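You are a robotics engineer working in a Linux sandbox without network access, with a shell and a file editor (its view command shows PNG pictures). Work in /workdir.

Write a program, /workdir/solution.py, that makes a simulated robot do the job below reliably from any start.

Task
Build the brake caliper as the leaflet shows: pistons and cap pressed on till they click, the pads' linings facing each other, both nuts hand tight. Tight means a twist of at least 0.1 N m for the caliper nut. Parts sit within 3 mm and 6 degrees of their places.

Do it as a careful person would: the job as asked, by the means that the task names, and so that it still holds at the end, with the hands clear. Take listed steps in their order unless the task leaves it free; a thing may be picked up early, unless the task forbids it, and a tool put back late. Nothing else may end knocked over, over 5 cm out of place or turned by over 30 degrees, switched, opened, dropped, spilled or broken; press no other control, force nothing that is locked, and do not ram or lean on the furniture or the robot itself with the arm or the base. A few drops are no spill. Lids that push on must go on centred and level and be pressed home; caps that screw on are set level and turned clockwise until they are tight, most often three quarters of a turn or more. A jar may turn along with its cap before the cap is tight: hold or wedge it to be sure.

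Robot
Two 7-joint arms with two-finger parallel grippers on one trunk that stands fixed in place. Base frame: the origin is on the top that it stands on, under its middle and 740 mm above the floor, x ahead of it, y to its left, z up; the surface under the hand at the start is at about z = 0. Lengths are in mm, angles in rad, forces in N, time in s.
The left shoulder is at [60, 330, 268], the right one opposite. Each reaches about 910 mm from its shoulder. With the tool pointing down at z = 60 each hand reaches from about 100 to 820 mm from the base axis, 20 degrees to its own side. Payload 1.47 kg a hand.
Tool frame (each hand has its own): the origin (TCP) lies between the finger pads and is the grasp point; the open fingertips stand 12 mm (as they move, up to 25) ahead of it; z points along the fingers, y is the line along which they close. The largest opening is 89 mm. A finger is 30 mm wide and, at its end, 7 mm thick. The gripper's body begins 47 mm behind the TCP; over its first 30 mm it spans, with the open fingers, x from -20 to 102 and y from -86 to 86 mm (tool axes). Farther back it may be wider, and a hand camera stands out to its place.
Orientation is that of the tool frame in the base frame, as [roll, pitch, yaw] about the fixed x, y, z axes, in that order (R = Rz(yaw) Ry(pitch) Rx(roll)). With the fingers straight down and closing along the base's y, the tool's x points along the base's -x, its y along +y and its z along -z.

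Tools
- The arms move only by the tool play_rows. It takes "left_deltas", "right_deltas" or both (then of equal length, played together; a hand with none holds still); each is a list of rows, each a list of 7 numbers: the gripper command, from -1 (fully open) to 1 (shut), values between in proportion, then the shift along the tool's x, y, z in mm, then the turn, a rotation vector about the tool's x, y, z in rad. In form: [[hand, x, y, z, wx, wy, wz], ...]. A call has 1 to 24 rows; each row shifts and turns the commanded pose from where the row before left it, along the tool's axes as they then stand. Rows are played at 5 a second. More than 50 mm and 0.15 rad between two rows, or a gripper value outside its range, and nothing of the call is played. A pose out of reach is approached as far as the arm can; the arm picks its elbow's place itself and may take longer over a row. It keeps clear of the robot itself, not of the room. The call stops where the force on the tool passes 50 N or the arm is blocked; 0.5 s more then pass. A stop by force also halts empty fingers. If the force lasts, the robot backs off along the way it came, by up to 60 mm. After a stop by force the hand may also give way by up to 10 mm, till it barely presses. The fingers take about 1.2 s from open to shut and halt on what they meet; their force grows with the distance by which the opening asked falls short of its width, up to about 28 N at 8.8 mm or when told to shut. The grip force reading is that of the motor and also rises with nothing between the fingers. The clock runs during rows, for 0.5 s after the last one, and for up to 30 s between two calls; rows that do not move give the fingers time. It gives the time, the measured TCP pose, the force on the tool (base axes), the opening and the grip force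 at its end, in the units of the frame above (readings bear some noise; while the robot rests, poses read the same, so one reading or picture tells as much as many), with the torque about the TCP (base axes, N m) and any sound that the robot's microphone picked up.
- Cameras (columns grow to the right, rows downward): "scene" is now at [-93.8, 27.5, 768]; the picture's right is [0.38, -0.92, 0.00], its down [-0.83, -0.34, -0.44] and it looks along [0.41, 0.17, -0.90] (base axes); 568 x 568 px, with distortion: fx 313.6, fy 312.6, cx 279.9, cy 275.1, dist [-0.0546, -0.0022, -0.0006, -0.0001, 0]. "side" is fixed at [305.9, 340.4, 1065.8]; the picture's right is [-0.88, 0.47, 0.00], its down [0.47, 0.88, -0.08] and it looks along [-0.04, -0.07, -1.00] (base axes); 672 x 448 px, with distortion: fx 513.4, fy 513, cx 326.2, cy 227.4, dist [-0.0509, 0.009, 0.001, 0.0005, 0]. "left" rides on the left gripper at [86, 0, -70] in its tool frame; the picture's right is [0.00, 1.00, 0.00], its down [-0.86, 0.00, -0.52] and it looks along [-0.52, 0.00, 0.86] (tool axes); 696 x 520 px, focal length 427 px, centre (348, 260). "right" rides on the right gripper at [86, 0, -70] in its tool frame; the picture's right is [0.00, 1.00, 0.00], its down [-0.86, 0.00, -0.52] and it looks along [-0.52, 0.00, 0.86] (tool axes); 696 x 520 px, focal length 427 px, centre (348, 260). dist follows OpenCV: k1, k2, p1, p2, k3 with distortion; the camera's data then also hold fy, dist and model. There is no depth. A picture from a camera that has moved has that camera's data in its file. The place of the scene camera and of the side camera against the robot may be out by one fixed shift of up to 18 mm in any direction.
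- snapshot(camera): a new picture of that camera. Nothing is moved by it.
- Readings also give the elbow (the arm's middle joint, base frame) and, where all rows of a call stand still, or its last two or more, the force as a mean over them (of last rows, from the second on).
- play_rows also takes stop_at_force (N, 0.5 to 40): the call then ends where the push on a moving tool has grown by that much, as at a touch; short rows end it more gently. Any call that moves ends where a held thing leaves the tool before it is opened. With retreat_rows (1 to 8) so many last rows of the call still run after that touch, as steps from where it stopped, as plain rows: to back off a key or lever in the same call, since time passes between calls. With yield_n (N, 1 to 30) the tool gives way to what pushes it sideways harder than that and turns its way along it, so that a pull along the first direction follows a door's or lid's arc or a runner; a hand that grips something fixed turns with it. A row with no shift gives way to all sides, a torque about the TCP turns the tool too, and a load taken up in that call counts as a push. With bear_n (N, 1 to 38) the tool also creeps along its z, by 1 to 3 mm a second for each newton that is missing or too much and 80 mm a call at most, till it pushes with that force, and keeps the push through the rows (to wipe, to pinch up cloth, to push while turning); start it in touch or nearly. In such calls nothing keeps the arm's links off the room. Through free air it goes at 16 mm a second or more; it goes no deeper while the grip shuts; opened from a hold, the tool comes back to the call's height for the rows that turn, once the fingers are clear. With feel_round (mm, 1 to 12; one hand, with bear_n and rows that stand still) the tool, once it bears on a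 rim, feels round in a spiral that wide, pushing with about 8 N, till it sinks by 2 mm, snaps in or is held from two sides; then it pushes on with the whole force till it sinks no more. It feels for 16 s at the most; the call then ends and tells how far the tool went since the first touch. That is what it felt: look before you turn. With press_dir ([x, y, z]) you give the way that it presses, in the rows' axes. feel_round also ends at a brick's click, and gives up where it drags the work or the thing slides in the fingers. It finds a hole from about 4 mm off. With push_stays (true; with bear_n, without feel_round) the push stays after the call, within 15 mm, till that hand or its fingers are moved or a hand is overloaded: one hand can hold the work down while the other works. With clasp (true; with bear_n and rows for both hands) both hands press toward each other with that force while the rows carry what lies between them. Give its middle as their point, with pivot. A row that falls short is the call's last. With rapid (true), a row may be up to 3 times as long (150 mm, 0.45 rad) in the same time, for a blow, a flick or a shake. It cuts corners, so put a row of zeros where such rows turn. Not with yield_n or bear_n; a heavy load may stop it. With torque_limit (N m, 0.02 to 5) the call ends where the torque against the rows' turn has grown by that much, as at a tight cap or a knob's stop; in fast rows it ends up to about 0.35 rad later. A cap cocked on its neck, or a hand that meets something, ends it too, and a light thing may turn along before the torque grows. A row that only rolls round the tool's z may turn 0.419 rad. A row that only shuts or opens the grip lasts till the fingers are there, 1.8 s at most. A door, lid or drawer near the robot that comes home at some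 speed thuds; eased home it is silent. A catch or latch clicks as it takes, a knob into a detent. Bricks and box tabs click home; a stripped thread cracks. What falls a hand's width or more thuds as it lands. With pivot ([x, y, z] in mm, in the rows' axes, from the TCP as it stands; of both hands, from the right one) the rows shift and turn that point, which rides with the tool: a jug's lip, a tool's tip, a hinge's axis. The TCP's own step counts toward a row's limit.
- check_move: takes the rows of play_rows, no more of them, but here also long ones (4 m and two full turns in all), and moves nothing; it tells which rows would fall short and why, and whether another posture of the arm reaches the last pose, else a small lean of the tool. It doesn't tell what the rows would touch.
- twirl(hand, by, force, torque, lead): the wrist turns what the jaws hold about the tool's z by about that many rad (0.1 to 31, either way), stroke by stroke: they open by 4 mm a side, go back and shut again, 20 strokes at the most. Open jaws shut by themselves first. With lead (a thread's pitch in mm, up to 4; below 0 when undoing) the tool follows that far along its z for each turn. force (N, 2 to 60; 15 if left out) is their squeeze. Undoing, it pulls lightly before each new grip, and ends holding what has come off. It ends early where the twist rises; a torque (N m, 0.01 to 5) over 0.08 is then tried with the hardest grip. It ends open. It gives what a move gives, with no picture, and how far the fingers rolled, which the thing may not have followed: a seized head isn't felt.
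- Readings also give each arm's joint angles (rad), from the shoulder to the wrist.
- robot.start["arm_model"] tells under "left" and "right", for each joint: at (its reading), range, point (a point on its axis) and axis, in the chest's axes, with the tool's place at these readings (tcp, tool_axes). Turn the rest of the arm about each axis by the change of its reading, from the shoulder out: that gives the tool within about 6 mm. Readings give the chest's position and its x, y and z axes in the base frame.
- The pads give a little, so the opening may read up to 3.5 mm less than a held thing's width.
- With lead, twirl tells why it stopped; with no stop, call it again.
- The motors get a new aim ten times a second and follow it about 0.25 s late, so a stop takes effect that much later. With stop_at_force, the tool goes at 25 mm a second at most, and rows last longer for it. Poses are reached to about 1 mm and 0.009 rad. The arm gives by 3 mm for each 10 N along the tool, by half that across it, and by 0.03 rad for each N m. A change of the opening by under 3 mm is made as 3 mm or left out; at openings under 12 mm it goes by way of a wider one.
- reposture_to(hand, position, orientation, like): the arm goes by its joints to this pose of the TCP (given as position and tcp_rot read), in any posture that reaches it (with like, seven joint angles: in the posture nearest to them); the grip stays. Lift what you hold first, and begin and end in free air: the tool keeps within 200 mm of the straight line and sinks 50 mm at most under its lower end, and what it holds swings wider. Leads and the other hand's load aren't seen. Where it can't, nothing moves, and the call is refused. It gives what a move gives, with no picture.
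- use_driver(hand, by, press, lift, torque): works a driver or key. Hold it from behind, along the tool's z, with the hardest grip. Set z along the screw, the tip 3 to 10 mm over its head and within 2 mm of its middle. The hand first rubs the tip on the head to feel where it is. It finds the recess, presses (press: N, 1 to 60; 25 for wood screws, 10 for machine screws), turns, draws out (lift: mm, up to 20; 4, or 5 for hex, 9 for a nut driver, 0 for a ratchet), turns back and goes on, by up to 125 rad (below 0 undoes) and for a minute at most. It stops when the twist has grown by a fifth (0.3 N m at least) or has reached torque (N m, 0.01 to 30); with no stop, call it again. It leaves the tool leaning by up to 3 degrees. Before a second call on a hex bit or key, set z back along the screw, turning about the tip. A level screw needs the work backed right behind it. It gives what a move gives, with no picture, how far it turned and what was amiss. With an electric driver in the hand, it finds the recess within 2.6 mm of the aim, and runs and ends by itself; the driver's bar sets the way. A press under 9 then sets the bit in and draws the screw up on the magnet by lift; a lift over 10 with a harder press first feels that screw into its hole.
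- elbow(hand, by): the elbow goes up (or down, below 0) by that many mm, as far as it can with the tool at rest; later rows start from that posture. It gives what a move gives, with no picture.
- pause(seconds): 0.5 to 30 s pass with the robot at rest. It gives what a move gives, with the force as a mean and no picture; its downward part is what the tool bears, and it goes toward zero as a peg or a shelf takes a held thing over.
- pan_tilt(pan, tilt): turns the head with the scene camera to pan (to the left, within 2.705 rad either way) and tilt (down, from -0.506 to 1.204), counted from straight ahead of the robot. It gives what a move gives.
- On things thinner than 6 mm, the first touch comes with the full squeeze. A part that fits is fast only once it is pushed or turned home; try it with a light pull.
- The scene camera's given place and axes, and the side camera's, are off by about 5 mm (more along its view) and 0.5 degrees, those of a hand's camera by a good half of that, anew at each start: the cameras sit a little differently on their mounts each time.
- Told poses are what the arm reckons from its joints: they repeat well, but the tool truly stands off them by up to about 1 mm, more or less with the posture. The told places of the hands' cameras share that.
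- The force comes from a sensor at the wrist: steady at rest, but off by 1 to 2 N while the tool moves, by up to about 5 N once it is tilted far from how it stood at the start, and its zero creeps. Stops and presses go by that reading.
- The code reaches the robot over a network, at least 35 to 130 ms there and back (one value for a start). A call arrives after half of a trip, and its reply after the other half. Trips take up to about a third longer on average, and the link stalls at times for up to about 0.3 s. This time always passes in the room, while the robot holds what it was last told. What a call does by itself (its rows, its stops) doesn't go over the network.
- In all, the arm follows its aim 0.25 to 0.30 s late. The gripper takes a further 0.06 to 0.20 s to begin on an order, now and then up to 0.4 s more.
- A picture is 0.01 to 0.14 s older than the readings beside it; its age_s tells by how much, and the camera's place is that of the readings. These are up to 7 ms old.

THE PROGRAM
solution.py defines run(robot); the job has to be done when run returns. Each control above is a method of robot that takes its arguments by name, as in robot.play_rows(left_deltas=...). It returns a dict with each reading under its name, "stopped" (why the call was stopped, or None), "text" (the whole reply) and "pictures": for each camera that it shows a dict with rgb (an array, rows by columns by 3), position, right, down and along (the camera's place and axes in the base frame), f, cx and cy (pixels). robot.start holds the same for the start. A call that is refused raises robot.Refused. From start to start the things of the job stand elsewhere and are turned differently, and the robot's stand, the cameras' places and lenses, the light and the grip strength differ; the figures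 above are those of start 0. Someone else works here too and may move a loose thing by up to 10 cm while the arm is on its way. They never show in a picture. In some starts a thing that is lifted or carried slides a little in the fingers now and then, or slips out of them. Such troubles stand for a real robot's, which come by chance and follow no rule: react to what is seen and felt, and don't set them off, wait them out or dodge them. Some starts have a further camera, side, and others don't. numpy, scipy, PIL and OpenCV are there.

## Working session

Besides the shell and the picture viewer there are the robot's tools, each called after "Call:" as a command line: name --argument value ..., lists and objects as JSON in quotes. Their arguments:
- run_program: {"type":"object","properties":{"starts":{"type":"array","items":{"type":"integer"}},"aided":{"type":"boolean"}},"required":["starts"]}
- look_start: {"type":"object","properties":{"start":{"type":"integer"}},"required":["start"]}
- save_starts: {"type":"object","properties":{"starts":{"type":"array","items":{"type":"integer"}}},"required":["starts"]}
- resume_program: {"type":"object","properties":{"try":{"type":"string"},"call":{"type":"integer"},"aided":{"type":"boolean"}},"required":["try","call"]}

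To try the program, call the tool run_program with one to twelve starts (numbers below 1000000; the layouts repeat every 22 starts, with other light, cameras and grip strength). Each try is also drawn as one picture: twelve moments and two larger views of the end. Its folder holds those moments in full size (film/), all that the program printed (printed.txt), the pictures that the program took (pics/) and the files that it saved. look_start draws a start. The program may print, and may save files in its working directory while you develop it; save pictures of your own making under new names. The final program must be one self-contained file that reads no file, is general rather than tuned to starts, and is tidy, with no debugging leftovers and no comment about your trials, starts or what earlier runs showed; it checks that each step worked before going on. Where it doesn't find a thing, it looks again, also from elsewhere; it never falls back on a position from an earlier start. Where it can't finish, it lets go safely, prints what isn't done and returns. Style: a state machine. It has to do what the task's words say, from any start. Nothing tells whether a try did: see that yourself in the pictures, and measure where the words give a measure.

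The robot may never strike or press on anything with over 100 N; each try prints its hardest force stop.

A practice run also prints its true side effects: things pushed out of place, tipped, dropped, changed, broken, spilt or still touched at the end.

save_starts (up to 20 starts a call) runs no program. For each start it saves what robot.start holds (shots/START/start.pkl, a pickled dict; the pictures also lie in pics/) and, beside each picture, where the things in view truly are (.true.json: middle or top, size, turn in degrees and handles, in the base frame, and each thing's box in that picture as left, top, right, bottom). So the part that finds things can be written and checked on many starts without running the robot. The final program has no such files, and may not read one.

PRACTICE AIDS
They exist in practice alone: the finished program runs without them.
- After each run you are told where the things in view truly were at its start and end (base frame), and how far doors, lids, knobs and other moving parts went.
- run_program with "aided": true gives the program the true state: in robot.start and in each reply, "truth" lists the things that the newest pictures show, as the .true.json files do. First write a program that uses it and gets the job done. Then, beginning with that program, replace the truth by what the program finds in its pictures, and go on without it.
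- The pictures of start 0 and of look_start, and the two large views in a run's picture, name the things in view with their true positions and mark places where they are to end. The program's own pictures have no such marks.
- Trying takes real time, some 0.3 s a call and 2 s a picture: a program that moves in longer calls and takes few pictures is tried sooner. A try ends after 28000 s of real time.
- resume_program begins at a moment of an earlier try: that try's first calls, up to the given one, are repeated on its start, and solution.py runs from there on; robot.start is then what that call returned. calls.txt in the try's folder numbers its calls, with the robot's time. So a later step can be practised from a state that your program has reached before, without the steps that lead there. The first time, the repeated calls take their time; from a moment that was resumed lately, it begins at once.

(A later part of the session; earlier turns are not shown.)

```bash
cd /workdir; cat dev/src/k_job.py
```

```text
# --------------------------------------------------------------------------- the job

@dataclass(eq=False)
class Step:
    """A part's seat in the body's frame; it engages `entry` mm above it, and is let go `let_go` mm above it."""

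    kind: Kind
    seat: np.ndarray
    entry: float
    let_go: float
    most_lean: float
    part: Thing = None
    lift: float = 0.0
    layovers: int = 0
    fast: bool = False
    done: bool = False


def leaflet_steps():
    return [*(Step(PISTON, shift(*bore, 38), 18, 11, 30) for bore in BORES),
            *(Step(PIN, shift(*hole, 38), 18, 0, 50) for hole in PIN_HOLES),
            Step(LOWER_PAD, shift(0, 2, 60), 23, 0, 20),
            Step(UPPER_PAD, shift(0, 2, 69), 9, 0, 20),
            Step(HALF, shift(z=TOWER_TOP), STUD_TOP - TOWER_TOP, 0, 20),
            *(Step(NUT, shift(*stud, TOWER_TOP + 22), 14, 8, 30) for stud in STUDS),
            Step(CAP, shift(z=TOWER_TOP + 28.5), 7.5, 3, 30)]


MOST_SETBACKS, MOST_LAYOVERS = 7, 6
THREAD_PITCH, HAND_TIGHT, MOST_ROLL, STROKES = 1.25, 0.2, 55, (2.4, 1.2, 0.5, 0)
PRESS_FORCES = (12, 22, 30, 38, 38, 38)


class Job:
    """The state machine: each state is a method that returns the next one."""

    def __init__(self, robot):
        self.rig = Rig(robot)
        self.room = self.rig.room
        self.mishaps = (Setback, robot.Refused)
        self.steps = leaflet_steps()
        self.scenery, self.duds = [], []
        self.body = self.part = self.plan = None
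        self.setbacks = 0

    def run(self):
        state = self.scan_room
        while state:
            try:
                state = state()
            except self.mishaps as mishap:
                state = self.retry(mishap, self.recover)

    def retry(self, reason, state=None):
        print("Setback:", reason)
        self.setbacks += 1
        return (state or self.choose) if self.setbacks <= MOST_SETBACKS + 2 else self.finish

    @property
    def step(self):
        return next((step for step in self.steps if not step.done), None)

    @property
    def fitted(self):
        return [step.part for step in self.steps if step.part]

    def all_but(self, part):
        return [thing for thing in self.room.things if thing is not part]

    # ---- looking

    def views_of(self, target, distance, variant=0):
        arm, postures = viewpoint_pair(self.rig.arms, target, distance, self.setbacks + variant)
        return [arm.look_from(posture) for posture in postures]

    def overviews(self):
        """Views of the whole table; after a setback they are taken from other places."""
        views = []
        for y in (-305, -80, 400, 160):
            arm = self.rig.arms[y < 0]
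            for share in (1, 0.5, 0):
                ahead, aside, swivel = share * np.sin(np.array([1.1, 2.0, -2.0]) * self.setbacks) * (70, 50, 0.25)
                eye = shift(215 + abs(ahead), y + aside, 335) @ turn(Z * swivel) @ turn(Y * (0.36 + abs(ahead) / 335))
                posture, _ = arm.posture_for([eye @ DOWN @ shift(*-NOMINAL_MOUNT[:3, 3])])
                if posture is not None:
                    views.append(arm.look_from(posture))
                    break
        return views

    def take_stock(self, views, kind, count):
        """Adds the likeliest things of a kind to the room; places where a close look found nothing count less."""
        def merit(thing):
            return thing.score - 0.15 * sum(dud.kind is kind and norm(dud.centre - thing.centre) < 8 for dud in self.duds)

        chosen = []

        def consider(found):
            chosen[:] = distinct(sorted([*chosen, *found], key=merit, reverse=True))[:count]

        if kind is PIN:
            consider(pin for board in self.room.all(PAD_BOARD) for pin in pins_in_sockets(views, board))
        for ways in (kind.upright, kind.fallen):
            if ways and count and (kind is NUT or sum(merit(thing) > SURE for thing in chosen) < count):
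                for view in views:
                    consider(recognised(view, kind, ways, self.room, self.room.things, places=count + 1 + 2 * self.setbacks))
        self.room.things += chosen
        return chosen

    def move_body(self, pose):
        self.body.pose = pose
        for step in self.steps:
            if step.part:
                step.part.pose = pose @ step.seat

    def refit_body(self, views, turns=(0,)):
        share = max(likeness(view, BODY_SHAPE, self.body.pose, self.fitted)[1] for view in views)
        if share < 0.25:
            return
        found = []
        for angle in turns:
            poses = [self.body.pose @ turn(Z * (angle + more)) for more in (0, 0.02, -0.02)]
            pose = search(views[0], BODY_SHAPE, poses, 6, self.fitted)[0][1]
            pose = fit(views, BODY_SHAPE, pose, [5, 5, 0.5, 0.003, 0.003, 0.05], others=self.fitted)
            found.append(rated(views, BODY, pose, self.fitted))
        best = max(found, key=lambda thing: thing.score)
        if best.score < DOUBTFUL * np.sqrt(share):
            raise Setback("the body is not where it was")
        self.move_body(best.pose)

    # ---- handling

    def release(self, arm, play):
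        arm.load = None
        arm.open_to(GRIPS[self.part.kind].width + play)
        arm.rise(HOVER)

    def put(self, place):
        arm, part = self.plan.arm, self.part
        arm.reach(descent(place @ inverse(self.plan.grasp)))
        arm.look()
        arm.glide(shift(z=22) @ place @ inverse(arm.grasp))
        arm.lower_load(place[2, 3], 1, arm.feel_round if part.kind is PIN else None)
        part.pose = place
        self.release(arm, self.plan.opening - GRIPS[part.kind].width - 2)

    def poise(self, height, gap, strokes=(0,)):
        """Brings an upright hand over the seat; gives the arm and the pose with its fingertips so high above it."""
        def spot():
            return apply(self.body.pose @ self.step.seat, height * Z)

        planned = spot()
        arm, way = upright_way(self.rig.arms, planned, gap + 1, strokes)
        arm.open_to(gap)
        arm.reach(way)
        self.refit_body([arm.look()])
        return arm, shift(*spot() - planned) @ way[1]

    # ---- states

    def scan_room(self):
        for arm in sorted(self.rig.arms, key=lambda arm: -arm.effort(arm.posture, arm.parked) * self.setbacks):
            arm.park()
        self.rig.call("pan_tilt", pan=0.15, tilt=1.1)
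        picture = self.rig.robot.snapshot(camera="scene")["pictures"]["scene"]
        view = View(picture, frame(np.transpose([picture[key] for key in ("right", "down", "along")]), picture["position"]))
        self.scenery = recognised(view, LEAFLET, LEAFLET.upright, self.room, [], BACK_OF_TABLE, 2)[:1] + cloth_in(view)
        return self.survey

    def survey(self):
        views = self.overviews()
        known, self.room.things = self.room.things, list(self.scenery)
        for leaflet in self.room.all(LEAFLET):
            leaflet.pose = leaflet_near(views, leaflet.pose)
        bodies = self.take_stock(views, CLOSED_BODY if any(part.kind is HALF for part in self.fitted) else BODY, 1)
        if not bodies or bodies[0].score < DOUBTFUL:
            self.room.things = known
            raise Setback("the body is not to be seen")
        self.body = self.body or bodies[0]
        twins = [bodies[0].pose @ turn(Z * angle) for angle in (0, PI)]
        self.move_body(max(twins, key=lambda pose: pose[:3, 0] @ self.body.pose[:3, 0]))
        self.room.things[-1:] = [self.body, *self.fitted]
        for board in self.take_stock(views, PAD_BOARD, 1):
            self.room.back, self.room.right = board.centre[0] + 405, min(board.centre[1] - 905, -480)
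        self.take_stock(views, PARTS_BOARD, 1)
        for kind in (*FLAT_PARTS, PISTON, PIN, CAP, NUT):
            wanted = sum(step.kind is kind for step in self.steps)
            self.take_stock(views, kind, wanted - sum(thing.kind is kind for thing in self.fitted))
        return self.inspect_body

    def inspect_body(self):
        step, views = self.step, self.views_of(self.body.centre, 220)
        self.refit_body(views, (0,) if self.fitted else (0, PI))
        if self.setbacks and step.part is None:
            seat = self.body.pose @ step.seat
            if seen_in_seat(views, step.kind, seat, self.room.things).score > SURE:
                step.part = self.part = Thing(step.kind, seat)
                self.room.things.append(step.part)
                return self.check
        return self.choose

    def choose(self):
        step = self.step
        if step is None:
            return self.finish
        if step.part is None:
            return self.inspect
        return self.check if step.fast else {PISTON: self.press, CAP: self.press, NUT: self.screw}.get(step.kind, self.check)

    def inspect(self):
        kind = self.step.kind
        loose = [thing for thing in self.room.all(kind) if thing not in self.fitted]
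        if not loose:
            raise Setback(f"no {kind.name} is to be seen")
        self.part = part = max(loose, key=lambda thing: (thing.centre[2] > DECK - 10, 0.2 * thing.pose[2, 2] + thing.score))
        views, others = self.views_of(part.centre, 160 + part.shape.radius / 2), self.all_but(part)
        poses = [(view, search(view, part.shape, [part.pose], 5, others)[0][1]) for view in views]
        for view in views:
            nearby = recognised(view, kind, kind.upright + kind.fallen, self.room, others, part.centre[:2] + [[-25], [25]], 2)
            poses += [(view, thing.pose) for thing in nearby[:3]]
        found = pinned_down(views, kind, poses, others)
        weakest = min(rated([view], kind, found.pose, others).score for view in views)
        if min(found.score, weakest + 0.1) < SURE - 0.015 * self.setbacks:
            self.duds.append(part)
            raise Setback(f"the {kind.name} is not where it was")
        part.pose, part.score = found.pose, found.score
        if part.pose[2, 2] > 0.997 and kind not in (PIN, HALF):
            level = nudged(part.pose, np.r_[0, 0, 0, rotvec(aligning(part.pose[:3, 2], Z))])
            part.pose = fit(views, part.shape, level, [2, 2, 2, 1e-4, 1e-4, 0.1], FINE, others)
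        return self.pick

    def pick(self):
        part, grip, others = self.part, GRIPS[self.part.kind], self.all_but(self.part)
        self.plan = plan = direct_plan(self.rig, part, self.step, self.body) or layover_plan(self.rig, part)
        arm = plan.arm
        arm.open_to(plan.opening)
        arm.reach(descent(part.pose @ inverse(plan.grasp)))
        view = arm.look()
        pose = search(view, part.shape, [part.pose], 3, others)[0][1]
        pose = fit([view], part.shape, pose, [2, 2, 0.05, 1e-4, 1e-4, 0.02], FINE, others)
        if rated([view], part.kind, pose, others).score < DOUBTFUL:
            raise Setback(f"the {part.kind.name} is not where it was")
        part.pose = pose
        tool = pose @ inverse(plan.grasp)
        arm.glide(shift(z=25) @ tool)
        deepest = shift(z=-1.5 * (abs(pose[2, 2]) < 0.6)) @ tool
        touched = arm.move(shift(z=4) @ tool, 2.5, stop_at_force=5) or arm.move(deepest, 1, stop_at_force=4)
        if arm.pose[2, 3] > tool[2, 3] + (1.5 if touched else 3):
            raise Setback(f"the fingers do not get down to the {part.kind.name}")
        arm.open_to(grip.squeezed_to)
        if abs(arm.gap - grip.width) > 5:
            self.duds.append(part)
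            raise Setback(f"the fingers missed the {part.kind.name}")
        arm.load, arm.grasp = part, plan.grasp.copy()
        arm.grasp[[0, 2], 3] = (inverse(arm.pose) @ pose)[[0, 2], 3]
        arm.rise(HOVER)
        return self.insert if plan.layover is None else self.set_down

    def set_down(self):
        self.put(self.plan.layover)
        self.step.layovers += 1
        return self.inspect if self.step.layovers <= MOST_LAYOVERS else self.finish

    def insert(self):
        arm, step, part = self.plan.arm, self.step, self.part
        _, seat, way = approach(arm, self.plan.grasp, part, step, self.body)
        if seat is None:
            raise Setback(f"the {part.kind.name} cannot be brought to its seat")
        arm.reach(way)
        # A piston would sink on till the fingertips strike the body, so it is not pushed; it drops the last bit.
        beyond, seek = (0, arm.tap_round) if part.kind is PISTON else (2.5, arm.feel_round)
        for _ in range(3):
            for lift in (12, 4):
                self.refit_body([arm.look()])
                arm.glide(shift(z=step.entry + lift) @ self.body.pose @ seat @ inverse(arm.grasp))
            left = arm.lower_load((self.body.pose @ seat)[2, 3] + step.let_go, beyond, seek)
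            if left < SEATED and (arm.pose @ arm.grasp)[2, 2] > 0.99:
                step.part, step.lift, part.pose = part, step.let_go, self.body.pose @ step.seat
                self.release(arm, 8)
                return self.choose
            arm.rise(step.entry + 20 - step.let_go - left)
        raise Setback(f"the {part.kind.name} does not go into its seat")

    def press(self):
        step = self.step
        arm, home = self.poise(step.kind.shape.corners[:, 2].max(), 0)
        arm.glide(shift(z=step.entry + 4) @ home)
        free_force = arm.read("force")
        if not arm.move(shift(z=-4) @ home, 1.5, stop_at_force=4) or arm.pose[2, 3] > home[2, 3] + 7:
            self.release(arm, 0)
            return self.check
        for force in PRESS_FORCES:
            step.fast = "heard" in self.rig.reading or "heard" in arm.play(arm.still(6), bear_n=force)
            if step.fast:
                break
            give = (arm.read("force") - free_force) * [GIVE, GIVE, 0] @ arm.pose[:3, :3]
            arm.play([[arm.command, *give, 0, 0, 0]], bear_n=force)
        arm.aim = arm.pose
        arm.rise(HOVER)
        return self.check

    def screw(self):
        step, grip = self.step, GRIPS[NUT]
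        arm, home = self.poise(grip.point[2] - grip.inset, grip.width + 12, STROKES)
        arm.glide(shift(z=25) @ home)
        if not arm.move(shift(z=min(step.lift, step.let_go)) @ home, 3, stop_at_force=4):
            rolled, stop = 0, None
            while rolled < MOST_ROLL and not stop:
                reply = arm.call("twirl", hand=arm.name, by=12, force=20, torque=HAND_TIGHT, lead=THREAD_PITCH)
                rolled, stop = rolled + max(reply.get("fingers rolled", 0), 3), reply["stopped"]
            step.fast = "rose to the torque" in (stop or "")
        arm.aim = arm.pose
        self.release(arm, 12)
        return self.check

    def check(self):
        step, part = self.step, self.step.part
        for variant in range(3):
            views = self.views_of(part.centre, 170, variant)
            self.refit_body(views)
            found = seen_in_seat(views, step.kind, part.pose, self.all_but(part))
            if found.score > DOUBTFUL:
                break
        else:
            step.part, step.fast = None, False
            raise Setback(f"the {part.kind.name} is not in its seat")
        *aside, step.lift = found.centre - part.centre
        tilt = angle_between(found.pose[:3, 2], Z)
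        if norm(np.array(aside)) > 3.5 or tilt > 0.14 or step.lift > step.let_go + 3:
            step.part, step.fast, part.pose = None, False, found.pose
            return self.retry(f"the {part.kind.name} sits wrongly")
        if part.kind in (PISTON, NUT, CAP) and (step.lift > 2.5 or not step.fast):
            step.fast = False
            return self.retry(f"the {part.kind.name} is not fast")
        step.done, self.setbacks = True, 0
        for arm in self.rig.arms:
            arm.refused.clear()
        return self.choose

    def recover(self):
        for arm in self.rig.arms:
            arm.withdraw()
            if arm.load:
                spots = free_spots(self.room, arm.load)[self.plan.returns - 1:] if self.plan.returns else []
                self.plan.returns += 1
                elsewhere = place_for(arm, self.plan.grasp, arm.load, arm.load.pose, spots)
                self.put(arm.load.pose if elsewhere is None else elsewhere)
        return self.scan_room if self.setbacks <= MOST_SETBACKS else self.finish

    def finish(self):
        for action, arm in itertools.product((Arm.unload, Arm.withdraw, Arm.park), self.rig.arms):
            try:
                action(arm)
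            except self.mishaps as mishap:
                print("Setback:", mishap)
        undone = [step.kind.name for step in self.steps if not step.done]
        print("Not done: " + ", ".join(undone) if undone else "The caliper is built.")


def run(robot):
    Job(robot).run()
```

```bash
cd /workdir; cat dev/src/g_arm.py
```

```text
# --------------------------------------------------------------------------- moving the arms

SEATED = 2.3


class Setback(Exception):
    """A step did not work; it may be tried again."""


class Room:
    """What the arms have to keep clear of: the things on the table, the walls and the shelf overhead."""

    def __init__(self):
        unseen = Shape([Layer(rectangle(130, 700, -700, 700), 0, 150), Layer(rectangle(400, 700, -200, 700), 0, 255)], 100)
        self.things = [Thing(Kind("unseen table", unseen, any_colour, 0, []), np.eye(4))]
        self.back, self.right = 635.0, -480.0

    def clearance(self, balls, ignored=()):
        centres, radii = balls[..., :3], balls[..., 3]
        x, y, z = np.moveaxis(centres, -1, 0)
        gaps = np.minimum.reduce([z, self.back - x, y - self.right, np.maximum(self.back - 270 - x, 710 - z)]) - radii
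        for thing in self.things:
            near = norm(centres - thing.centre) - thing.shape.radius - radii < 50
            if thing not in ignored and near.any():
                gaps[near] = np.minimum(gaps[near], thing.distance(centres[near]) - radii[near])
        return gaps.min(-1)

    def admits(self, tool, gaps, ignored):
        """Whether a hand can come straight down to the pose and work there with these openings."""
        for gap in gaps:
            for balls, margin in zip(hand_balls(gap), (6.0, 0.3)):
                origins = tool[:3, 3] + np.outer((0, 8, 18, 30), Z)
                if self.clearance(placed_balls(tool[None, :3, :3], origins, balls), ignored).min() < margin:
                    return False
        return True

    def all(self, *kinds):
        return [thing for thing in self.things if thing.kind in kinds]

    def floor(self, kind, point):
        """The height at which a thing of the kind is likely to rest at a point: on the table, a board or its rails."""
        if kind.wobble < 0.01:
            return 0.0
        boards = self.all(PAD_BOARD, PARTS_BOARD, BODY)
        around = np.c_[circle(15, point[:2]), np.full(48, 15)]
        if kind in FLAT_PARTS and any(board.distance(around).min() < 0 for board in boards):
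            return 2 * BOARD_TOP
        return BOARD_TOP * any(board.distance([*point[:2], 4]) < 0 for board in boards)


class Rig:
    """The robot with its newest readings."""

    def __init__(self, robot):
        self.robot, self.reading, self.room = robot, robot.start, Room()
        self.chance = np.random.default_rng(0)
        self.arms = [Arm(self, name) for name in ("left", "right")]

    def call(self, control, **arguments):
        self.reading = getattr(self.robot, control)(**arguments)
        return self.reading


class Arm(Chain):
    EFFORT = np.array([1.0, 1.0, 0.8, 0.8, 0.6, 0.6, 0.3])

    def __init__(self, rig, name):
        super().__init__(rig.reading["arm_model"][name], rig.reading["chest position"])
        self.rig, self.room, self.name = rig, rig.room, name
        self.aim, self.command = self.pose, -1.0
        self.load = self.grasp = None
        self.refused = []
        self.mount = camera_mount(rig.reading["pictures"][name])

    @property
    def other(self):
        return next(arm for arm in self.rig.arms if arm is not self)

    @property
    def parked(self):
        """A posture out of the other arm's way; the right arm swings out as far as the wall allows."""
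        if self.name == "left":
            return np.array([-2.2, -0.1, 0, 2.1, 0, 1.14, 0])
        return np.array([np.interp(self.room.right, (-720, -520), (-0.4, 0.05)), -0.6, 0, 2.2, 0, 1.54, 0])

    def read(self, quantity):
        return np.array(self.rig.reading[f"{self.name}_{quantity}"], float)

    @property
    def pose(self):
        return frame(Rotation.from_euler("xyz", self.read("tcp_rot")).as_matrix(), self.read("position"))

    @property
    def posture(self):
        return self.read("joint angles")

    @property
    def gap(self):
        return float(np.clip(self.read("finger_gap"), 0, WIDEST))

    def spare(self, postures, other_posture, gap, hand_margin=15.0):
        """By how many mm each posture keeps all safety distances."""
        postures, fingers = np.atleast_2d(postures), finger_balls(gap)
        if self.load:
            fingers += [(*point, 3) for point in apply(self.grasp, self.load.shape.points[::15])]
        *links, bulky, fine, fingers = self.balls(postures, *hand_balls(gap), np.array(fingers))
        hand, inner = np.hstack([bulky, fingers]), np.hstack(links[:3])
        foreign = np.hstack(self.other.balls(other_posture, hand_balls(WIDEST)[0], np.array(finger_balls(0) + finger_balls(WIDEST))))
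        return np.min([gap_between(links[3], np.hstack(links[:2])) * 3 - 140,
                       gap_between(links[4], inner) - 34,
                       gap_between(np.hstack([links[5], hand]), inner) - 25,
                       gap_between(bulky, np.hstack(links[3:5])) * 2 - 30,
                       gap_to_bases(fine) * 6,
                       gap_between(np.hstack([*links[2:], hand]), foreign) - 28,
                       gap_between(np.hstack(links[2:]), HEAD_BALLS) - 30,
                       gap_between(hand, HEAD_BALLS) - 8,
                       self.room.clearance(np.hstack(links[1:]), [self.load]) - 22,
                       self.room.clearance(hand, [self.load]) - hand_margin,
                       self.headroom(postures).min(1) * 200 - 10,
                       *(self.effort(postures, posture) * 60 - 24 for posture in self.refused)], axis=0)

    def effort(self, a, b):
        return norm((a - b) * self.EFFORT)

    def posture_for(self, poses, gap=WIDEST, start=None):
        """The best posture at the first pose from which the tool can go on through the others, and its cost."""
        first = postures = self.postures_for(poses[0])
        spare = np.full(len(first), 25.0)
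        for index, pose in enumerate(poses):
            if len(first) == 0:
                break
            postures, miss = self.follow(postures, pose)
            spare = np.minimum(spare, self.spare(postures, self.other.parked, gap, -100 if index else 15))
            kept = (spare > 0) & (miss < 1)
            first, postures, spare = first[kept], postures[kept], spare[kept]
        if len(first) == 0:
            return None, np.inf
        costs = self.effort(first, self.posture if start is None else start) + self.effort(first, postures)
        costs += np.interp(spare, (0, 8, 25), (6, 0.7, 0)) + 2 * (first[:, 5] < 0)
        return first[costs.argmin()], costs.min()

    def route_to(self, goal):
        """Postures that lead clear of everything to the goal: two random trees grow till they meet."""
        ends, chance = np.array([self.posture, goal]), self.rig.chance
        cramped = self.spare(ends, self.other.posture, self.gap) - 2

        def advance(a, b):
            line = np.linspace(a, b, int(np.abs(b - a).max() / 0.035) + 2)
            from_ends = 40 * np.abs(line[:, None] - ends).max(2)
            spare = self.spare(line, self.other.posture, self.gap, 15 + from_ends.min(1, initial=25))
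            clear = spare > (cramped + from_ends).min(1, initial=3)
            return clear.all(), b if clear.all() else line[int(clear.argmin() * 0.8)]

        def grow(tree, target):
            branch = tree[self.effort(np.array([path[-1] for path in tree]), target).argmin()]
            arrived, end = advance(branch[-1], target)
            tree.append([*branch, end])
            return arrived

        def divided(path, longest):
            return [posture for a, b in zip(path, path[1:]) for posture in np.linspace(a, b, int(self.effort(a, b) / longest) + 2)[1:]]

        def shortened(path):
            kept, path = path[:1], divided(path, 0.3)
            while path:
                farthest = next((i for i in range(len(path) - 1, 0, -1) if advance(kept[-1], path[i])[0]), 0)
                kept, path = [*kept, path[farthest]], path[farthest + 1:]
            return kept

        def nearly_straight(a, b):
            middle = (a + b) / 2
            bulge = self.tool(middle) - (self.tool(a) + self.tool(b)) / 2
            return [b] if norm(bulge[:3, 3]) < 15 else nearly_straight(a, middle) + nearly_straight(middle, b)

        trees = [[[end]] for end in ends]
        for attempt in range(6000):
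            one, other = trees[::1 if attempt % 2 else -1]
            spread = min(0.04 * attempt, 1.2) * chance.uniform(0.2, 1)
            target = ends[0] + (ends[1] - ends[0]) * chance.random() + chance.normal(0, spread, 7)
            grow(one, np.clip(target, self.low, self.high))
            if grow(other, one[-1][-1]):
                path = divided(shortened(shortened(trees[1][-1] + trees[0][-1][-2::-1])[::-1]), 0.9)
                return [posture for a, b in zip([ends[0], *path], path) for posture in nearly_straight(a, b)]
        self.refused.append(goal)
        raise Setback(f"no clear way for the {self.name} arm")

    def call(self, control, **arguments):
        reply = self.rig.call(control, **arguments)
        if self.load and ("left the tool" in (reply["stopped"] or "") or self.gap < 3):
            name, self.load = self.load.kind.name, None
            raise Setback(f"the {name} slipped out of the fingers")
        return reply

    def swing(self, posture):
        """Goes straight to a nearby posture; a step that the robot refuses is made in halves."""
        pose = self.tool(posture)
        try:
            reply = self.call("reposture_to", hand=self.name, position=pose[:3, 3].tolist(), like=posture.tolist(),
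                              orientation=Rotation.from_matrix(pose[:3, :3]).as_euler("xyz").tolist())
        except self.rig.robot.Refused:
            if self.effort(self.posture, posture) < 0.2:
                self.refused.append(posture)
                raise
            halfway = (self.posture + posture) / 2
            self.swing(halfway)
            if self.effort(self.posture, halfway) > 0.5 * self.effort(halfway, posture):
                raise
            return self.swing(posture)
        self.aim = pose
        if reply["stopped"]:
            raise Setback(reply["stopped"])

    def travel(self, goal):
        for posture in self.route_to(goal):
            self.swing(posture)

    def park(self):
        if self.effort(self.posture, self.parked) > 0.2:
            self.travel(self.parked)

    def reach(self, poses):
        """Brings the tool to the first pose, in a posture from which it can go on through the others."""
        posture, _ = self.posture_for(poses, self.gap)
        if posture is None:
            raise Setback(f"out of the {self.name} arm's reach")
        self.other.park()
        self.travel(posture)

    def rows_to(self, pose, step):
        change = difference(inverse(self.aim) @ pose, np.eye(4))
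        count = int(max(norm(change[:3]) / step, norm(change[3:]) / 0.12)) + 1
        return [[self.command, *turn(-change[3:] * i / count)[:3, :3] @ change[:3] / count, *change[3:] / count]
                for i in range(count)]

    def play(self, rows, **options):
        for first in range(0, len(rows), 24):
            part = np.array(rows[first:first + 24], float).tolist()
            reply = self.call("play_rows", **{f"{self.name}_deltas": part}, **options)
            if reply["stopped"]:
                break
        return reply

    def move(self, pose, step, **options):
        """Moves the tool straight to the pose and tells whether it was stopped on the way."""
        reply = self.play(self.rows_to(pose, step), **options)
        stopped, off = reply["stopped"], norm(difference(self.pose, pose) * [1, 1, 1, 100, 100, 100])
        self.aim = self.pose if stopped or off > 2 else pose
        if off > 4 and "out of reach" in reply["text"]:
            self.refused.append(self.posture)
            raise Setback(f"the {self.name} arm falls short")
        return bool(stopped)

    def glide(self, pose, step=10.0):
        """Moves the tool straight to the pose through what should be free air."""
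        if self.move(pose, step):
            raise Setback(self.rig.reading["stopped"])

    def rise(self, height):
        self.glide(shift(z=height) @ self.aim)

    def feel_round(self):
        self.play(self.still(10), bear_n=8, feel_round=5, press_dir=(-self.pose[2, :3]).tolist())
        self.aim = self.pose

    def tap_round(self):
        """Tries the places round about with light taps, till the held part goes a little way in, and looks how it sits."""
        rim = self.pose
        for offset in np.vstack([(0, 0), circle(1.2, corners=6), circle(2.3, corners=10)]):
            self.glide(shift(z=rim[2, 3] + 2 - self.aim[2, 3]) @ self.aim)
            self.glide(shift(*offset, 2) @ rim)
            self.move(shift(*offset, -3) @ rim, 1.2, stop_at_force=4)
            if self.pose[2, 3] < rim[2, 3] - 2:
                break
        self.look()

    def lower_load(self, height, beyond, seek=None):
        """Lowers the held part to a height, or so far beyond till it touches; on a rim `seek` finds the way in.

        Gives the distance that is left.
        """
        def left():
            return (self.pose @ self.grasp)[2, 3] - height

        before = np.inf
        while 1.0 < left() < before - 1.5:
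            before = left()
            self.move(shift(z=-before - beyond) @ self.aim, 1.2, stop_at_force=4)
            if left() < SEATED:
                break
            if seek:
                seek()
        return left()

    def unload(self):
        """Lowers a held part onto whatever lies below it, so that it can be let go."""
        self.aim = self.pose
        try:
            if self.load:
                self.lower_load(0, 0)
        finally:
            self.load = None

    def withdraw(self):
        """Lifts the hand clear of the things on the table, and opens it if it is empty."""
        self.aim = self.pose
        if not self.load and self.command > -1:
            self.open_to(self.gap + 6)
        if self.pose[2, 3] < 160:
            self.play(self.rows_to(shift(z=min(170 - self.pose[2, 3], 50)) @ self.aim, 8))
            self.aim = self.pose

    def still(self, count=1):
        return [[self.command, 0, 0, 0, 0, 0, 0]] * count

    def open_to(self, gap):
        self.command = float(np.clip(1 - 2 * gap / WIDEST, -1, 1))
        return self.play(self.still())

    def look(self):
        self.call("pause", seconds=0.5)
        picture = self.rig.robot.snapshot(camera=self.name)["pictures"][self.name]
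        view = View(picture, self.pose @ self.mount)
        for finger in finger_corners(self.gap):
            view.blank(apply(self.pose, finger))
        if self.load:
            bodies = [replace(body, pose=inverse(self.pose) @ body.pose) for body in self.room.all(BODY)]
            self.grasp = grasp_seen(View(picture, self.mount), self.load.shape, self.grasp, bodies)
            view.blank(apply(self.pose @ self.grasp, self.load.shape.corners))
        return view

    def look_from(self, posture):
        self.other.park()
        self.travel(posture)
        if not self.load and self.command > -1:
            self.open_to(WIDEST)
        return self.look()
```

```bash
cd /workdir; cat dev/src/h_find.py dev/src/j_plan.py
```

```text
# --------------------------------------------------------------------------- finding things

TABLE = np.array([(70, -540), (500, 620)], float)
BACK_OF_TABLE = np.array([(380, -250), (680, 550)], float)
SURE, DOUBTFUL = 0.58, 0.45
MOUNTS = np.array([(60, 330), (60, -330), (0, 0)])
FINE = (4, 2.5, 1.5)


def slack_of(kind, height):
    return [10, 10, height, kind.wobble, kind.wobble, 0.2]


def along_sight(view, shape, pose, rise):
    """The pose raised without changing its place in the view."""
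    sight = view.eye - apply(pose, shape.centre)
    return shift(*sight * rise / sight[2]) @ pose


def colour_share(view, thing, others):
    """What share of the thing's image has its colour. A pin that stands among other things mirrors theirs."""
    if thing.kind is PIN and abs(thing.pose[2, 2]) > 0.7 and others:
        return 1.0
    rim = cv2.convexHull(np.float32(drawn_edges(view, thing.shape, thing.pose, others)[1]))[:, 0]
    middle = (rim.min(0) + rim.max(0)) / 2
    inner, outer = (sample(view.smooth, np.vstack([middle + (rim - middle) * size for size in sizes]))
                    for sizes in ((0.25, 0.5, 0.75), (1.7, 2.2)))
    return thing.kind.colour(inner, outer).mean()


def rated(views, kind, pose, others=()):
    """The thing at that pose, with a score for how much the views look like it."""
    thing = Thing(kind, pose)
    scores, shares = np.array([likeness(view, kind.shape, pose, others) for view in views]).T
    if shares.max() > 0:
        scores *= [0.4 + 0.6 * colour_share(view, thing, others) if share else 0 for view, share in zip(views, shares)]
        thing.score = float(np.average(scores, weights=shares) * np.sqrt(shares.max()))
    return thing


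def is_free(things, view, kind, point):
    """Whether a thing of the kind could lie at the point and be seen there."""
    if norm(MOUNTS - point[:2]).min() < 70:
        return False
    sight = point + unit(view.eye - point) * np.r_[0, Shape.RAY_STEPS][:, None]
    for thing in things:
        if thing.kind is PAD_BOARD and kind is not PARTS_BOARD:
            taken = norm(apply(inverse(thing.pose), point)[:2] - SOCKETS).min() < 13
        else:
            taken = thing.kind is not PARTS_BOARD and min(thing.distance(sight).min(), norm(thing.centre - point) - 8) < 5
        if taken:
            return False
    return True


def sightings(view, kind, ways, room, things, area=TABLE):
    """Rough poses at which a view may show a thing of the kind that is none of the known things, the best first."""
    shape = kind.shape
    seen = view.on_plane(np.array([(0, 0), (1, 0), (0, 0.7), (1, 0.7), (0.5, 1)]) * view.size, 0)[:, :2]
    low, high = np.maximum(seen.min(0), area[0]), np.minimum(seen.max(0), area[1])
    if (high <= low).any():
        return []
    plan = view.from_above(low - 2 * shape.radius, high + 2 * shape.radius,
                           min(view.scale_at([*(low + high) / 2, 0]), 30 / shape.radius, 2.0))
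    for thing in things:
        if thing.kind not in (PAD_BOARD, PARTS_BOARD, LEAFLET):
            for layer in thing.shape.layers:
                plan.blank(apply(thing.pose, layer.corners))
    tiles = np.ceil((high - low) / (0.35 * view.eye[2] * max(1, shape.radius / np.ptp(shape.corners[:, 2])))).astype(int)
    found = []
    for tile in np.ndindex(*tiles):
        place = low + (high - low) * np.add(tile, 0.5) / tiles
        poses = [shift(*place, room.floor(kind, place)) @ way for way in ways]
        found += search(plan, shape, poses, 0.55 * ((high - low) / tiles).max())[:12]
    found.sort(key=lambda entry: -entry[0])
    return (pose for _, pose in found if is_free(things, view, kind, apply(pose, shape.centre)))


def recognised(view, kind, ways, room, things, area=TABLE, places=3):
    """The likeliest sightings in a view, fitted and rated."""
    groups = {}
    for pose in sightings(view, kind, ways, room, things, area):
        place = next((key for key in groups if norm(key - pose[:3, 3]) < kind.shape.radius), tuple(pose[:3, 3]))
        if place in groups or len(groups) < places:
            groups.setdefault(place, []).append(pose)
    found = []
    for pose in (pose for group in groups.values() for pose in group[:3]):
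        rise = room.floor(kind, apply(pose, kind.shape.centre)) - apply(pose, kind.shape.corners)[:, 2].min()
        pose = along_sight(view, kind.shape, pose, rise)
        centre = apply(pose, kind.shape.centre)
        reach = max(4.0, kind.shape.radius * view.scale_at(centre) / 14)
        for start in (pose, shift(*centre) @ turn(PI * Z) @ shift(*-centre) @ pose):
            found.append(rated([view], kind, fit([view], kind.shape, start, slack_of(kind, 4 if kind is HALF else 0.1), (reach, 0.7 * reach, *FINE[1:]))))
    return sorted(found, key=lambda thing: -thing.score)


def distinct(things):
    """The things without those that take the place of an earlier one."""
    kept = []
    for thing in things:
        if all(norm(thing.centre - other.centre) > 1.4 * thing.shape.radius for other in kept):
            kept.append(thing)
    return kept


def pinned_down(views, kind, poses, others=()):
    """The best that can be made of some rough poses with views from different sides."""
    found = []
    for view, pose in poses:
        heights = [along_sight(view, kind.shape, pose, rise) for rise in np.arange(-12, 12.5, 1.5)]
        pose = max(heights, key=lambda option: sum(likeness(v, kind.shape, option, others)[0] for v in views))
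        found.append(rated(views, kind, fit(views, kind.shape, pose, slack_of(kind, 3), (6, *FINE), others), others))
    return max(found, key=lambda thing: thing.score, default=None)


def seen_in_seat(views, kind, seat, others):
    """The best match for a part in or just over its seat, upright or cocked."""
    def match(poses):
        found = pinned_down(views, kind, poses, others)
        if kind is PISTON:
            # The rim of an empty bore looks like a piston's, but it has no mouth.
            found.score = min(found.score, max(likeness(view, PISTON_MOUTH, found.pose, others)[0] for view in views))
        return found

    upright = match(itertools.product(views, (seat, shift(z=8) @ seat)))
    if upright.score > SURE:
        return upright
    centre, most = kind.shape.centre, min(0.4, 8 / kind.shape.radius)
    tilts = np.vstack([circle(most * ring / 3, corners=6 * ring) for ring in (1, 2, 3)])
    poses = [seat @ shift(*centre + 12 * Z) @ turn([*tilt, 0]) @ shift(*-centre) for tilt in tilts]
    cocked = match((view, pose) for view in views for _, pose in search(view, kind.shape, poses, 10, others)[:4])
    return cocked if cocked.score > SURE + 0.07 else upright


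def pins_in_sockets(views, board):
    """Pins that may stand in the board's sockets. They hardly show against it, so they get the benefit of the doubt."""
    poses = [board.pose @ shift(*socket, BOARD_TOP) for socket in SOCKETS]
    return [Thing(PIN, pose, 0.22 + max(rated([view], PIN, pose, [board]).score for view in views)) for pose in poses]


def leaflet_near(views, pose):
    """The leaflet's pose in the hand cameras' views, from the rough one that the scene camera gives."""
    def score(option):
        return rated(views, LEAFLET, option).score

    options = [nudged(pose, np.array([x, y, 0, 0, 0, angle]))
               for x, y, angle in itertools.product(range(-60, 25, 3), (-15, 0, 15), (-0.04, -0.02, 0, 0.02, 0.04))]
    return max((fit(views, LEAFLET_SHAPE, option, slack_of(LEAFLET, 0.1), (10, 6, 4, 2))
                for option in sorted(options, key=score)[-6:]), key=score)


def cloth_in(view):
    """A heap for the cloth that the scene camera shows, if there is any."""
    mask = cv2.morphologyEx(ORANGE(view.smooth, None).astype(np.uint8), cv2.MORPH_CLOSE, np.ones((3, 3)))
    mask = cv2.morphologyEx(mask, cv2.MORPH_OPEN, np.ones((9, 9)))
    heaps = []
    for contour in cv2.findContours(mask, cv2.RETR_EXTERNAL, cv2.CHAIN_APPROX_SIMPLE)[0]:
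        outline = hull(view.on_plane(contour[:, 0], 15)[:, :2])
        middle = outline.mean(0)
        if ConvexHull(outline).volume > 15000 and middle[0] > 400 and np.ptp(outline, axis=0).max() < 600:
            layers = [Layer((outline - middle) * size, 0, top, edges="t") for size, top in ((0.85, 30), (0.65, 110))]
            heaps.append(Thing(Kind("cloth", Shape(layers, 20), ORANGE, 0, []), shift(*middle)))
    return heaps


# --------------------------------------------------------------------------- choosing views, grasps and places

@dataclass
class Grip:
    """Where the jaws take a part, and how far behind their tips that point lies.

    `faces` are the turns about its z at which it offers that width, `twins` those that leave it looking the same.
    Where room is short the jaws may take it `spare` mm higher up.
    """

    point: tuple
    width: float
    inset: float
    faces: range
    twins: range
    spare: float = 0.0
    squeezed_to: float = 0.0


ANY_TURN, HALF_TURN, NO_TURN = range(0, 360, 15), range(0, 360, 180), range(1)
GRIPS = {PISTON: Grip((0, 0, 16), 32, 6, ANY_TURN, ANY_TURN, spare=3),
         PIN: Grip((0, 0, 38), 6.8, 8, ANY_TURN, ANY_TURN),
         LOWER_PAD: Grip((0, -7.4, 2), 37, 2, HALF_TURN, NO_TURN),
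         UPPER_PAD: Grip((0, -7.4, 7), 37, 5.5, HALF_TURN, NO_TURN),
         HALF: Grip((0, 0, 12), 56, 8, HALF_TURN, HALF_TURN, spare=7),
         NUT: Grip((0, 0, 7), 13, 4.8, range(0, 360, 60), ANY_TURN),
         CAP: Grip((0, 0, 8), 12.2, 5, ANY_TURN, ANY_TURN, squeezed_to=9.0)}
LEANS = np.radians((0, 10, -10, 20, -20, 30, -30, 45, -45))
HOVER = 50.0


@dataclass
class Plan:
    """How a part is taken: `grasp` is its pose in the tool frame, `layover` a stop on the table if it needs one."""

    arm: Arm
    posture: np.ndarray
    grasp: np.ndarray
    opening: float
    layover: np.ndarray = None
    returns: int = 0


def cost_of(option):
    return option[0]


def lean_of(tool):
    return angle_between(tool[:3, 2], -Z)


def descent(tool, height=HOVER):
    return [shift(z=height) @ tool, tool]


def viewpoint(target, bearing, distance, lean):
    """The tool pose at which the hand camera looks at the target from that distance."""
    return shift(*target) @ turn(Z * bearing) @ turn(Y * lean) @ DOWN @ shift(*-apply(NOMINAL_MOUNT, distance * Z))


def viewpoint_pair(arms, target, distance, variant=0):
    """An arm and two of its postures that show the target from different sides."""
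    best = np.inf, None, None
    for farther, arm, lean in itertools.product((0, 50, 110), arms, (0.0, 0.3, 0.75)):
        if best[0] < 2.5 + farther / 25 + 3 * lean:
            continue
        for bearing in np.arange(8) * PI / 4 + 0.3 * variant:
            first, second = (viewpoint(target, bearing + side * 0.6, distance + farther, lean) for side in SIDES)
            posture, cost = arm.posture_for([first])
            if cost < best[0]:
                following, more = arm.posture_for([second], start=posture)
                cost += more + farther / 25 + 3 * lean + 2 * np.cos(bearing - 2.4 * variant) * (variant > 0)
                best = min(best, (cost, arm, [posture, following]), key=cost_of)
    if best[1] is None:
        raise Setback("no way to look at it")
    return best[1:]


def holds(part):
    """Tool poses at which the jaws would hold the part as it lies, each with a penalty for a makeshift hold."""
    grip, axis = GRIPS[part.kind], part.pose[:3, 2]
    across, stances = unit(np.cross(axis, Z)), []
    if abs(axis[2]) > 0.6:
        stances += [(-axis * np.sign(axis[2]), part.pose[:3, :3] @ turn(Z * angle)[:3, 1], raised)
                    for angle in np.radians(grip.faces) for raised in {0, grip.spare}]
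    if abs(axis[2]) < 0.95 and part.kind not in FLAT_PARTS:
        stances += [(-Z, across * side, 0) for side in SIDES]
    if abs(axis[2]) < 0.3 and part.kind in (NUT, CAP):
        stances += [(-Z, np.cross(across, Z) * side, raised) for side in SIDES for raised in (0, 7)]
    sideways = 0 if part.kind in FLAT_PARTS else 11
    skews, offsets = ((0, 20, -20), (11, 7.5, -7.5, -11)) if part.kind is NUT else ((0,), (sideways, -sideways))
    for (down, closing, raised), lean, skew in itertools.product(stances, LEANS, skews):
        jaws = frame(np.c_[np.cross(closing, down), closing, down], apply(part.pose, grip.point) - raised * down)
        jaws = jaws @ turn(Z * np.radians(skew)) @ turn(Y * lean)
        low_corner = np.clip(-40 * jaws[2, 0], -sideways, sideways)
        for offset in {low_corner, *offsets}:
            penalty = raised + 15 * (offset != low_corner) + 2 * abs(skew)
            yield penalty, jaws @ shift(-offset, 0, grip.inset - finger_length(grip.width))


def pinches_flange(part, grasp):
    x, y, z = np.abs(apply(grasp, part.shape.points)).T
    return part.kind is NUT and ((x < 14.6) & (y > 7.7) & (z < finger_length(GRIPS[NUT].width) - 1.3)).any()


def pickups(rig, part, options):
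    """Those of the holds that an arm can take the part with: (cost, plan) pairs, the cheapest first."""
    grip, found = GRIPS[part.kind], []
    for penalty, hold in options:
        for shallower, play in itertools.product((0, 0.3, 0.7, 1, 1.2) if part.kind is NUT else (0, 0.3, 0.7), (16, 8)):
            tool, opening = shift(z=shallower * grip.inset) @ hold, grip.width + play
            if rig.room.admits(tool, (grip.width, opening), [part]):
                break
        else:
            continue
        may_wedge_out = abs(part.pose[2, 2]) < 0.6 and abs(part.pose[:3, 2] @ tool[:3, 1]) < 0.5
        for arm in rig.arms:
            posture, cost = arm.posture_for(descent(tool), opening + 1)
            if posture is not None:
                cost += 16 / play + (60 if may_wedge_out else 6) * shallower + penalty / 10
                found.append((cost, Plan(arm, posture, inverse(tool) @ part.pose, opening)))
    return sorted(found, key=cost_of)


def approach(arm, grasp, part, step, body, start=None):
    """How the arm best brings a part so held to its seat: the cost, the seat's twin, and the tool's way."""
    grip, best = GRIPS[part.kind], (np.inf, None, None)
    for angle in np.radians(grip.twins):
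        seat = step.seat @ turn(Z * angle)
        tool = body.pose @ shift(z=step.let_go) @ seat @ inverse(grasp)
        way = descent(tool, step.entry - step.let_go + HOVER)
        if arm.room.admits(tool, (grip.width, grip.width + 10), [part]):
            outlook = abs(tool[:3, 0] @ body.pose[:3, 0]) * (part.kind is PIN)
            best = min(best, (arm.posture_for(way, grip.width + 10, start)[1] + outlook, seat, way), key=cost_of)
    return best


def direct_plan(rig, part, step, body):
    """A grasp with which one arm can take the part and also seat it; the more upright the hand, the better."""
    options, best = [], (np.inf, None)
    for penalty, tool in holds(part):
        lean = 5 * round(np.degrees(lean_of(step.seat @ inverse(part.pose) @ tool)) / 5)
        if lean <= step.most_lean and not pinches_flange(part, inverse(tool) @ part.pose):
            options.append((penalty + lean, tool))
    for penalty, alike in itertools.groupby(sorted(options, key=cost_of), key=cost_of):
        if best[0] > 6 + penalty / 10:
            for cost, plan in pickups(rig, part, alike)[:8]:
                cost += approach(plan.arm, plan.grasp, part, step, body, plan.posture)[0]
                best = min(best, (cost, plan), key=cost_of)
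    return best[1]


def upright_way(arms, point, gap, strokes):
    """An arm and its way down that puts the fingertips on the point, with room to roll by the first stroke that fits."""
    for stroke in strokes:
        options = []
        for arm, bearing in itertools.product(arms, np.arange(12) * PI / 6):
            tool = shift(*point) @ turn(Z * bearing) @ DOWN @ shift(z=-finger_length(gap))
            rolls = [tool @ turn(Z * stroke * share) for share in (0.25, 0.5, -0.25, -0.5) if stroke]
            options.append((arm.posture_for(descent(tool) + rolls, gap)[1], arm, descent(tool) + rolls))
        cost, arm, way = min(options, key=cost_of)
        if cost < np.inf:
            return arm, way
    raise Setback("neither hand can stand upright there")


def free_spots(room, part):
    """Level, empty places where the part could be set down, the handiest first."""
    spots = []
    for place in itertools.product(range(180, 381, 20), range(-460, 500, 20)):
        ring = np.vstack([circle(part.shape.radius * size + more, place, 16) for size, more in ((0.4, 0), (1, 0), (1, 8), (1, 16))])
        floors = {room.floor(NUT, point) for point in ring[-16::2]}
        if len(floors) == 1 and room.clearance(np.c_[ring, np.tile((min(floors) + 5, 0), (len(ring), 1))], [part]) > 4.5:
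            spots.append(np.array([*place, min(floors)]))
    spots.sort(key=lambda spot: norm(spot[:2] - (290, part.centre[1] / 3)))
    kept = []
    for spot in spots:
        if all(norm(spot - other) > 45 for other in [*kept, part.centre]):
            kept.append(spot)
    return kept[:12]


def place_for(arm, grasp, part, lying, spots, start=None):
    """A pose at one of the spots, tilted like `lying`, in which the arm can leave a part so held."""
    gaps = GRIPS[part.kind].width + np.array([0, 14])
    for spot in spots:
        places = [shift(*spot) @ turn(Z * bearing) @ resting(part.shape, frame(lying[:3, :3])) for bearing in np.arange(12) * PI / 6]
        tools = [place @ inverse(grasp) for place in places]
        costs = [arm.posture_for(descent(tool), gaps[1], start)[1] if arm.room.admits(tool, gaps, [part]) else np.inf for tool in tools]
        if min(costs) < np.inf:
            return places[np.argmin(costs)]
    return None


def layover_plan(rig, part):
    """A grasp and a place on the table where the part can be left more upright, or at least within better reach."""
    grip, spots, options = GRIPS[part.kind], free_spots(rig.room, part), []
    gaps, tilt = (grip.width, grip.width + 14), angle_between(part.pose[:3, 2], Z)
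    for cost, plan in pickups(rig, part, holds(part)):
        options.append((cost + 40, plan, part.pose))
        for pitch in [aligning(plan.grasp[:3, 2], -Z), *(turn(Y * angle) for angle in np.radians(range(-75, 76, 5)))]:
            lying = resting(part.shape, frame((DOWN @ pitch @ plan.grasp)[:3, :3]))
            left_over = angle_between(lying[:3, 2], Z)
            tool = shift(-300) @ lying @ inverse(plan.grasp)
            if left_over < max(tilt - 0.8, 0.01) and not pinches_flange(part, plan.grasp) and rig.room.admits(tool, gaps, [part]):
                options.append((cost + 15 * left_over + 2 * lean_of(tool), plan, lying))
    for _, plan, lying in sorted(options, key=cost_of)[:60]:
        place = place_for(plan.arm, plan.grasp, part, lying, spots, plan.posture)
        if place is not None:
            return replace(plan, layover=place)
    raise Setback(f"no way to take the {part.kind.name}")
```

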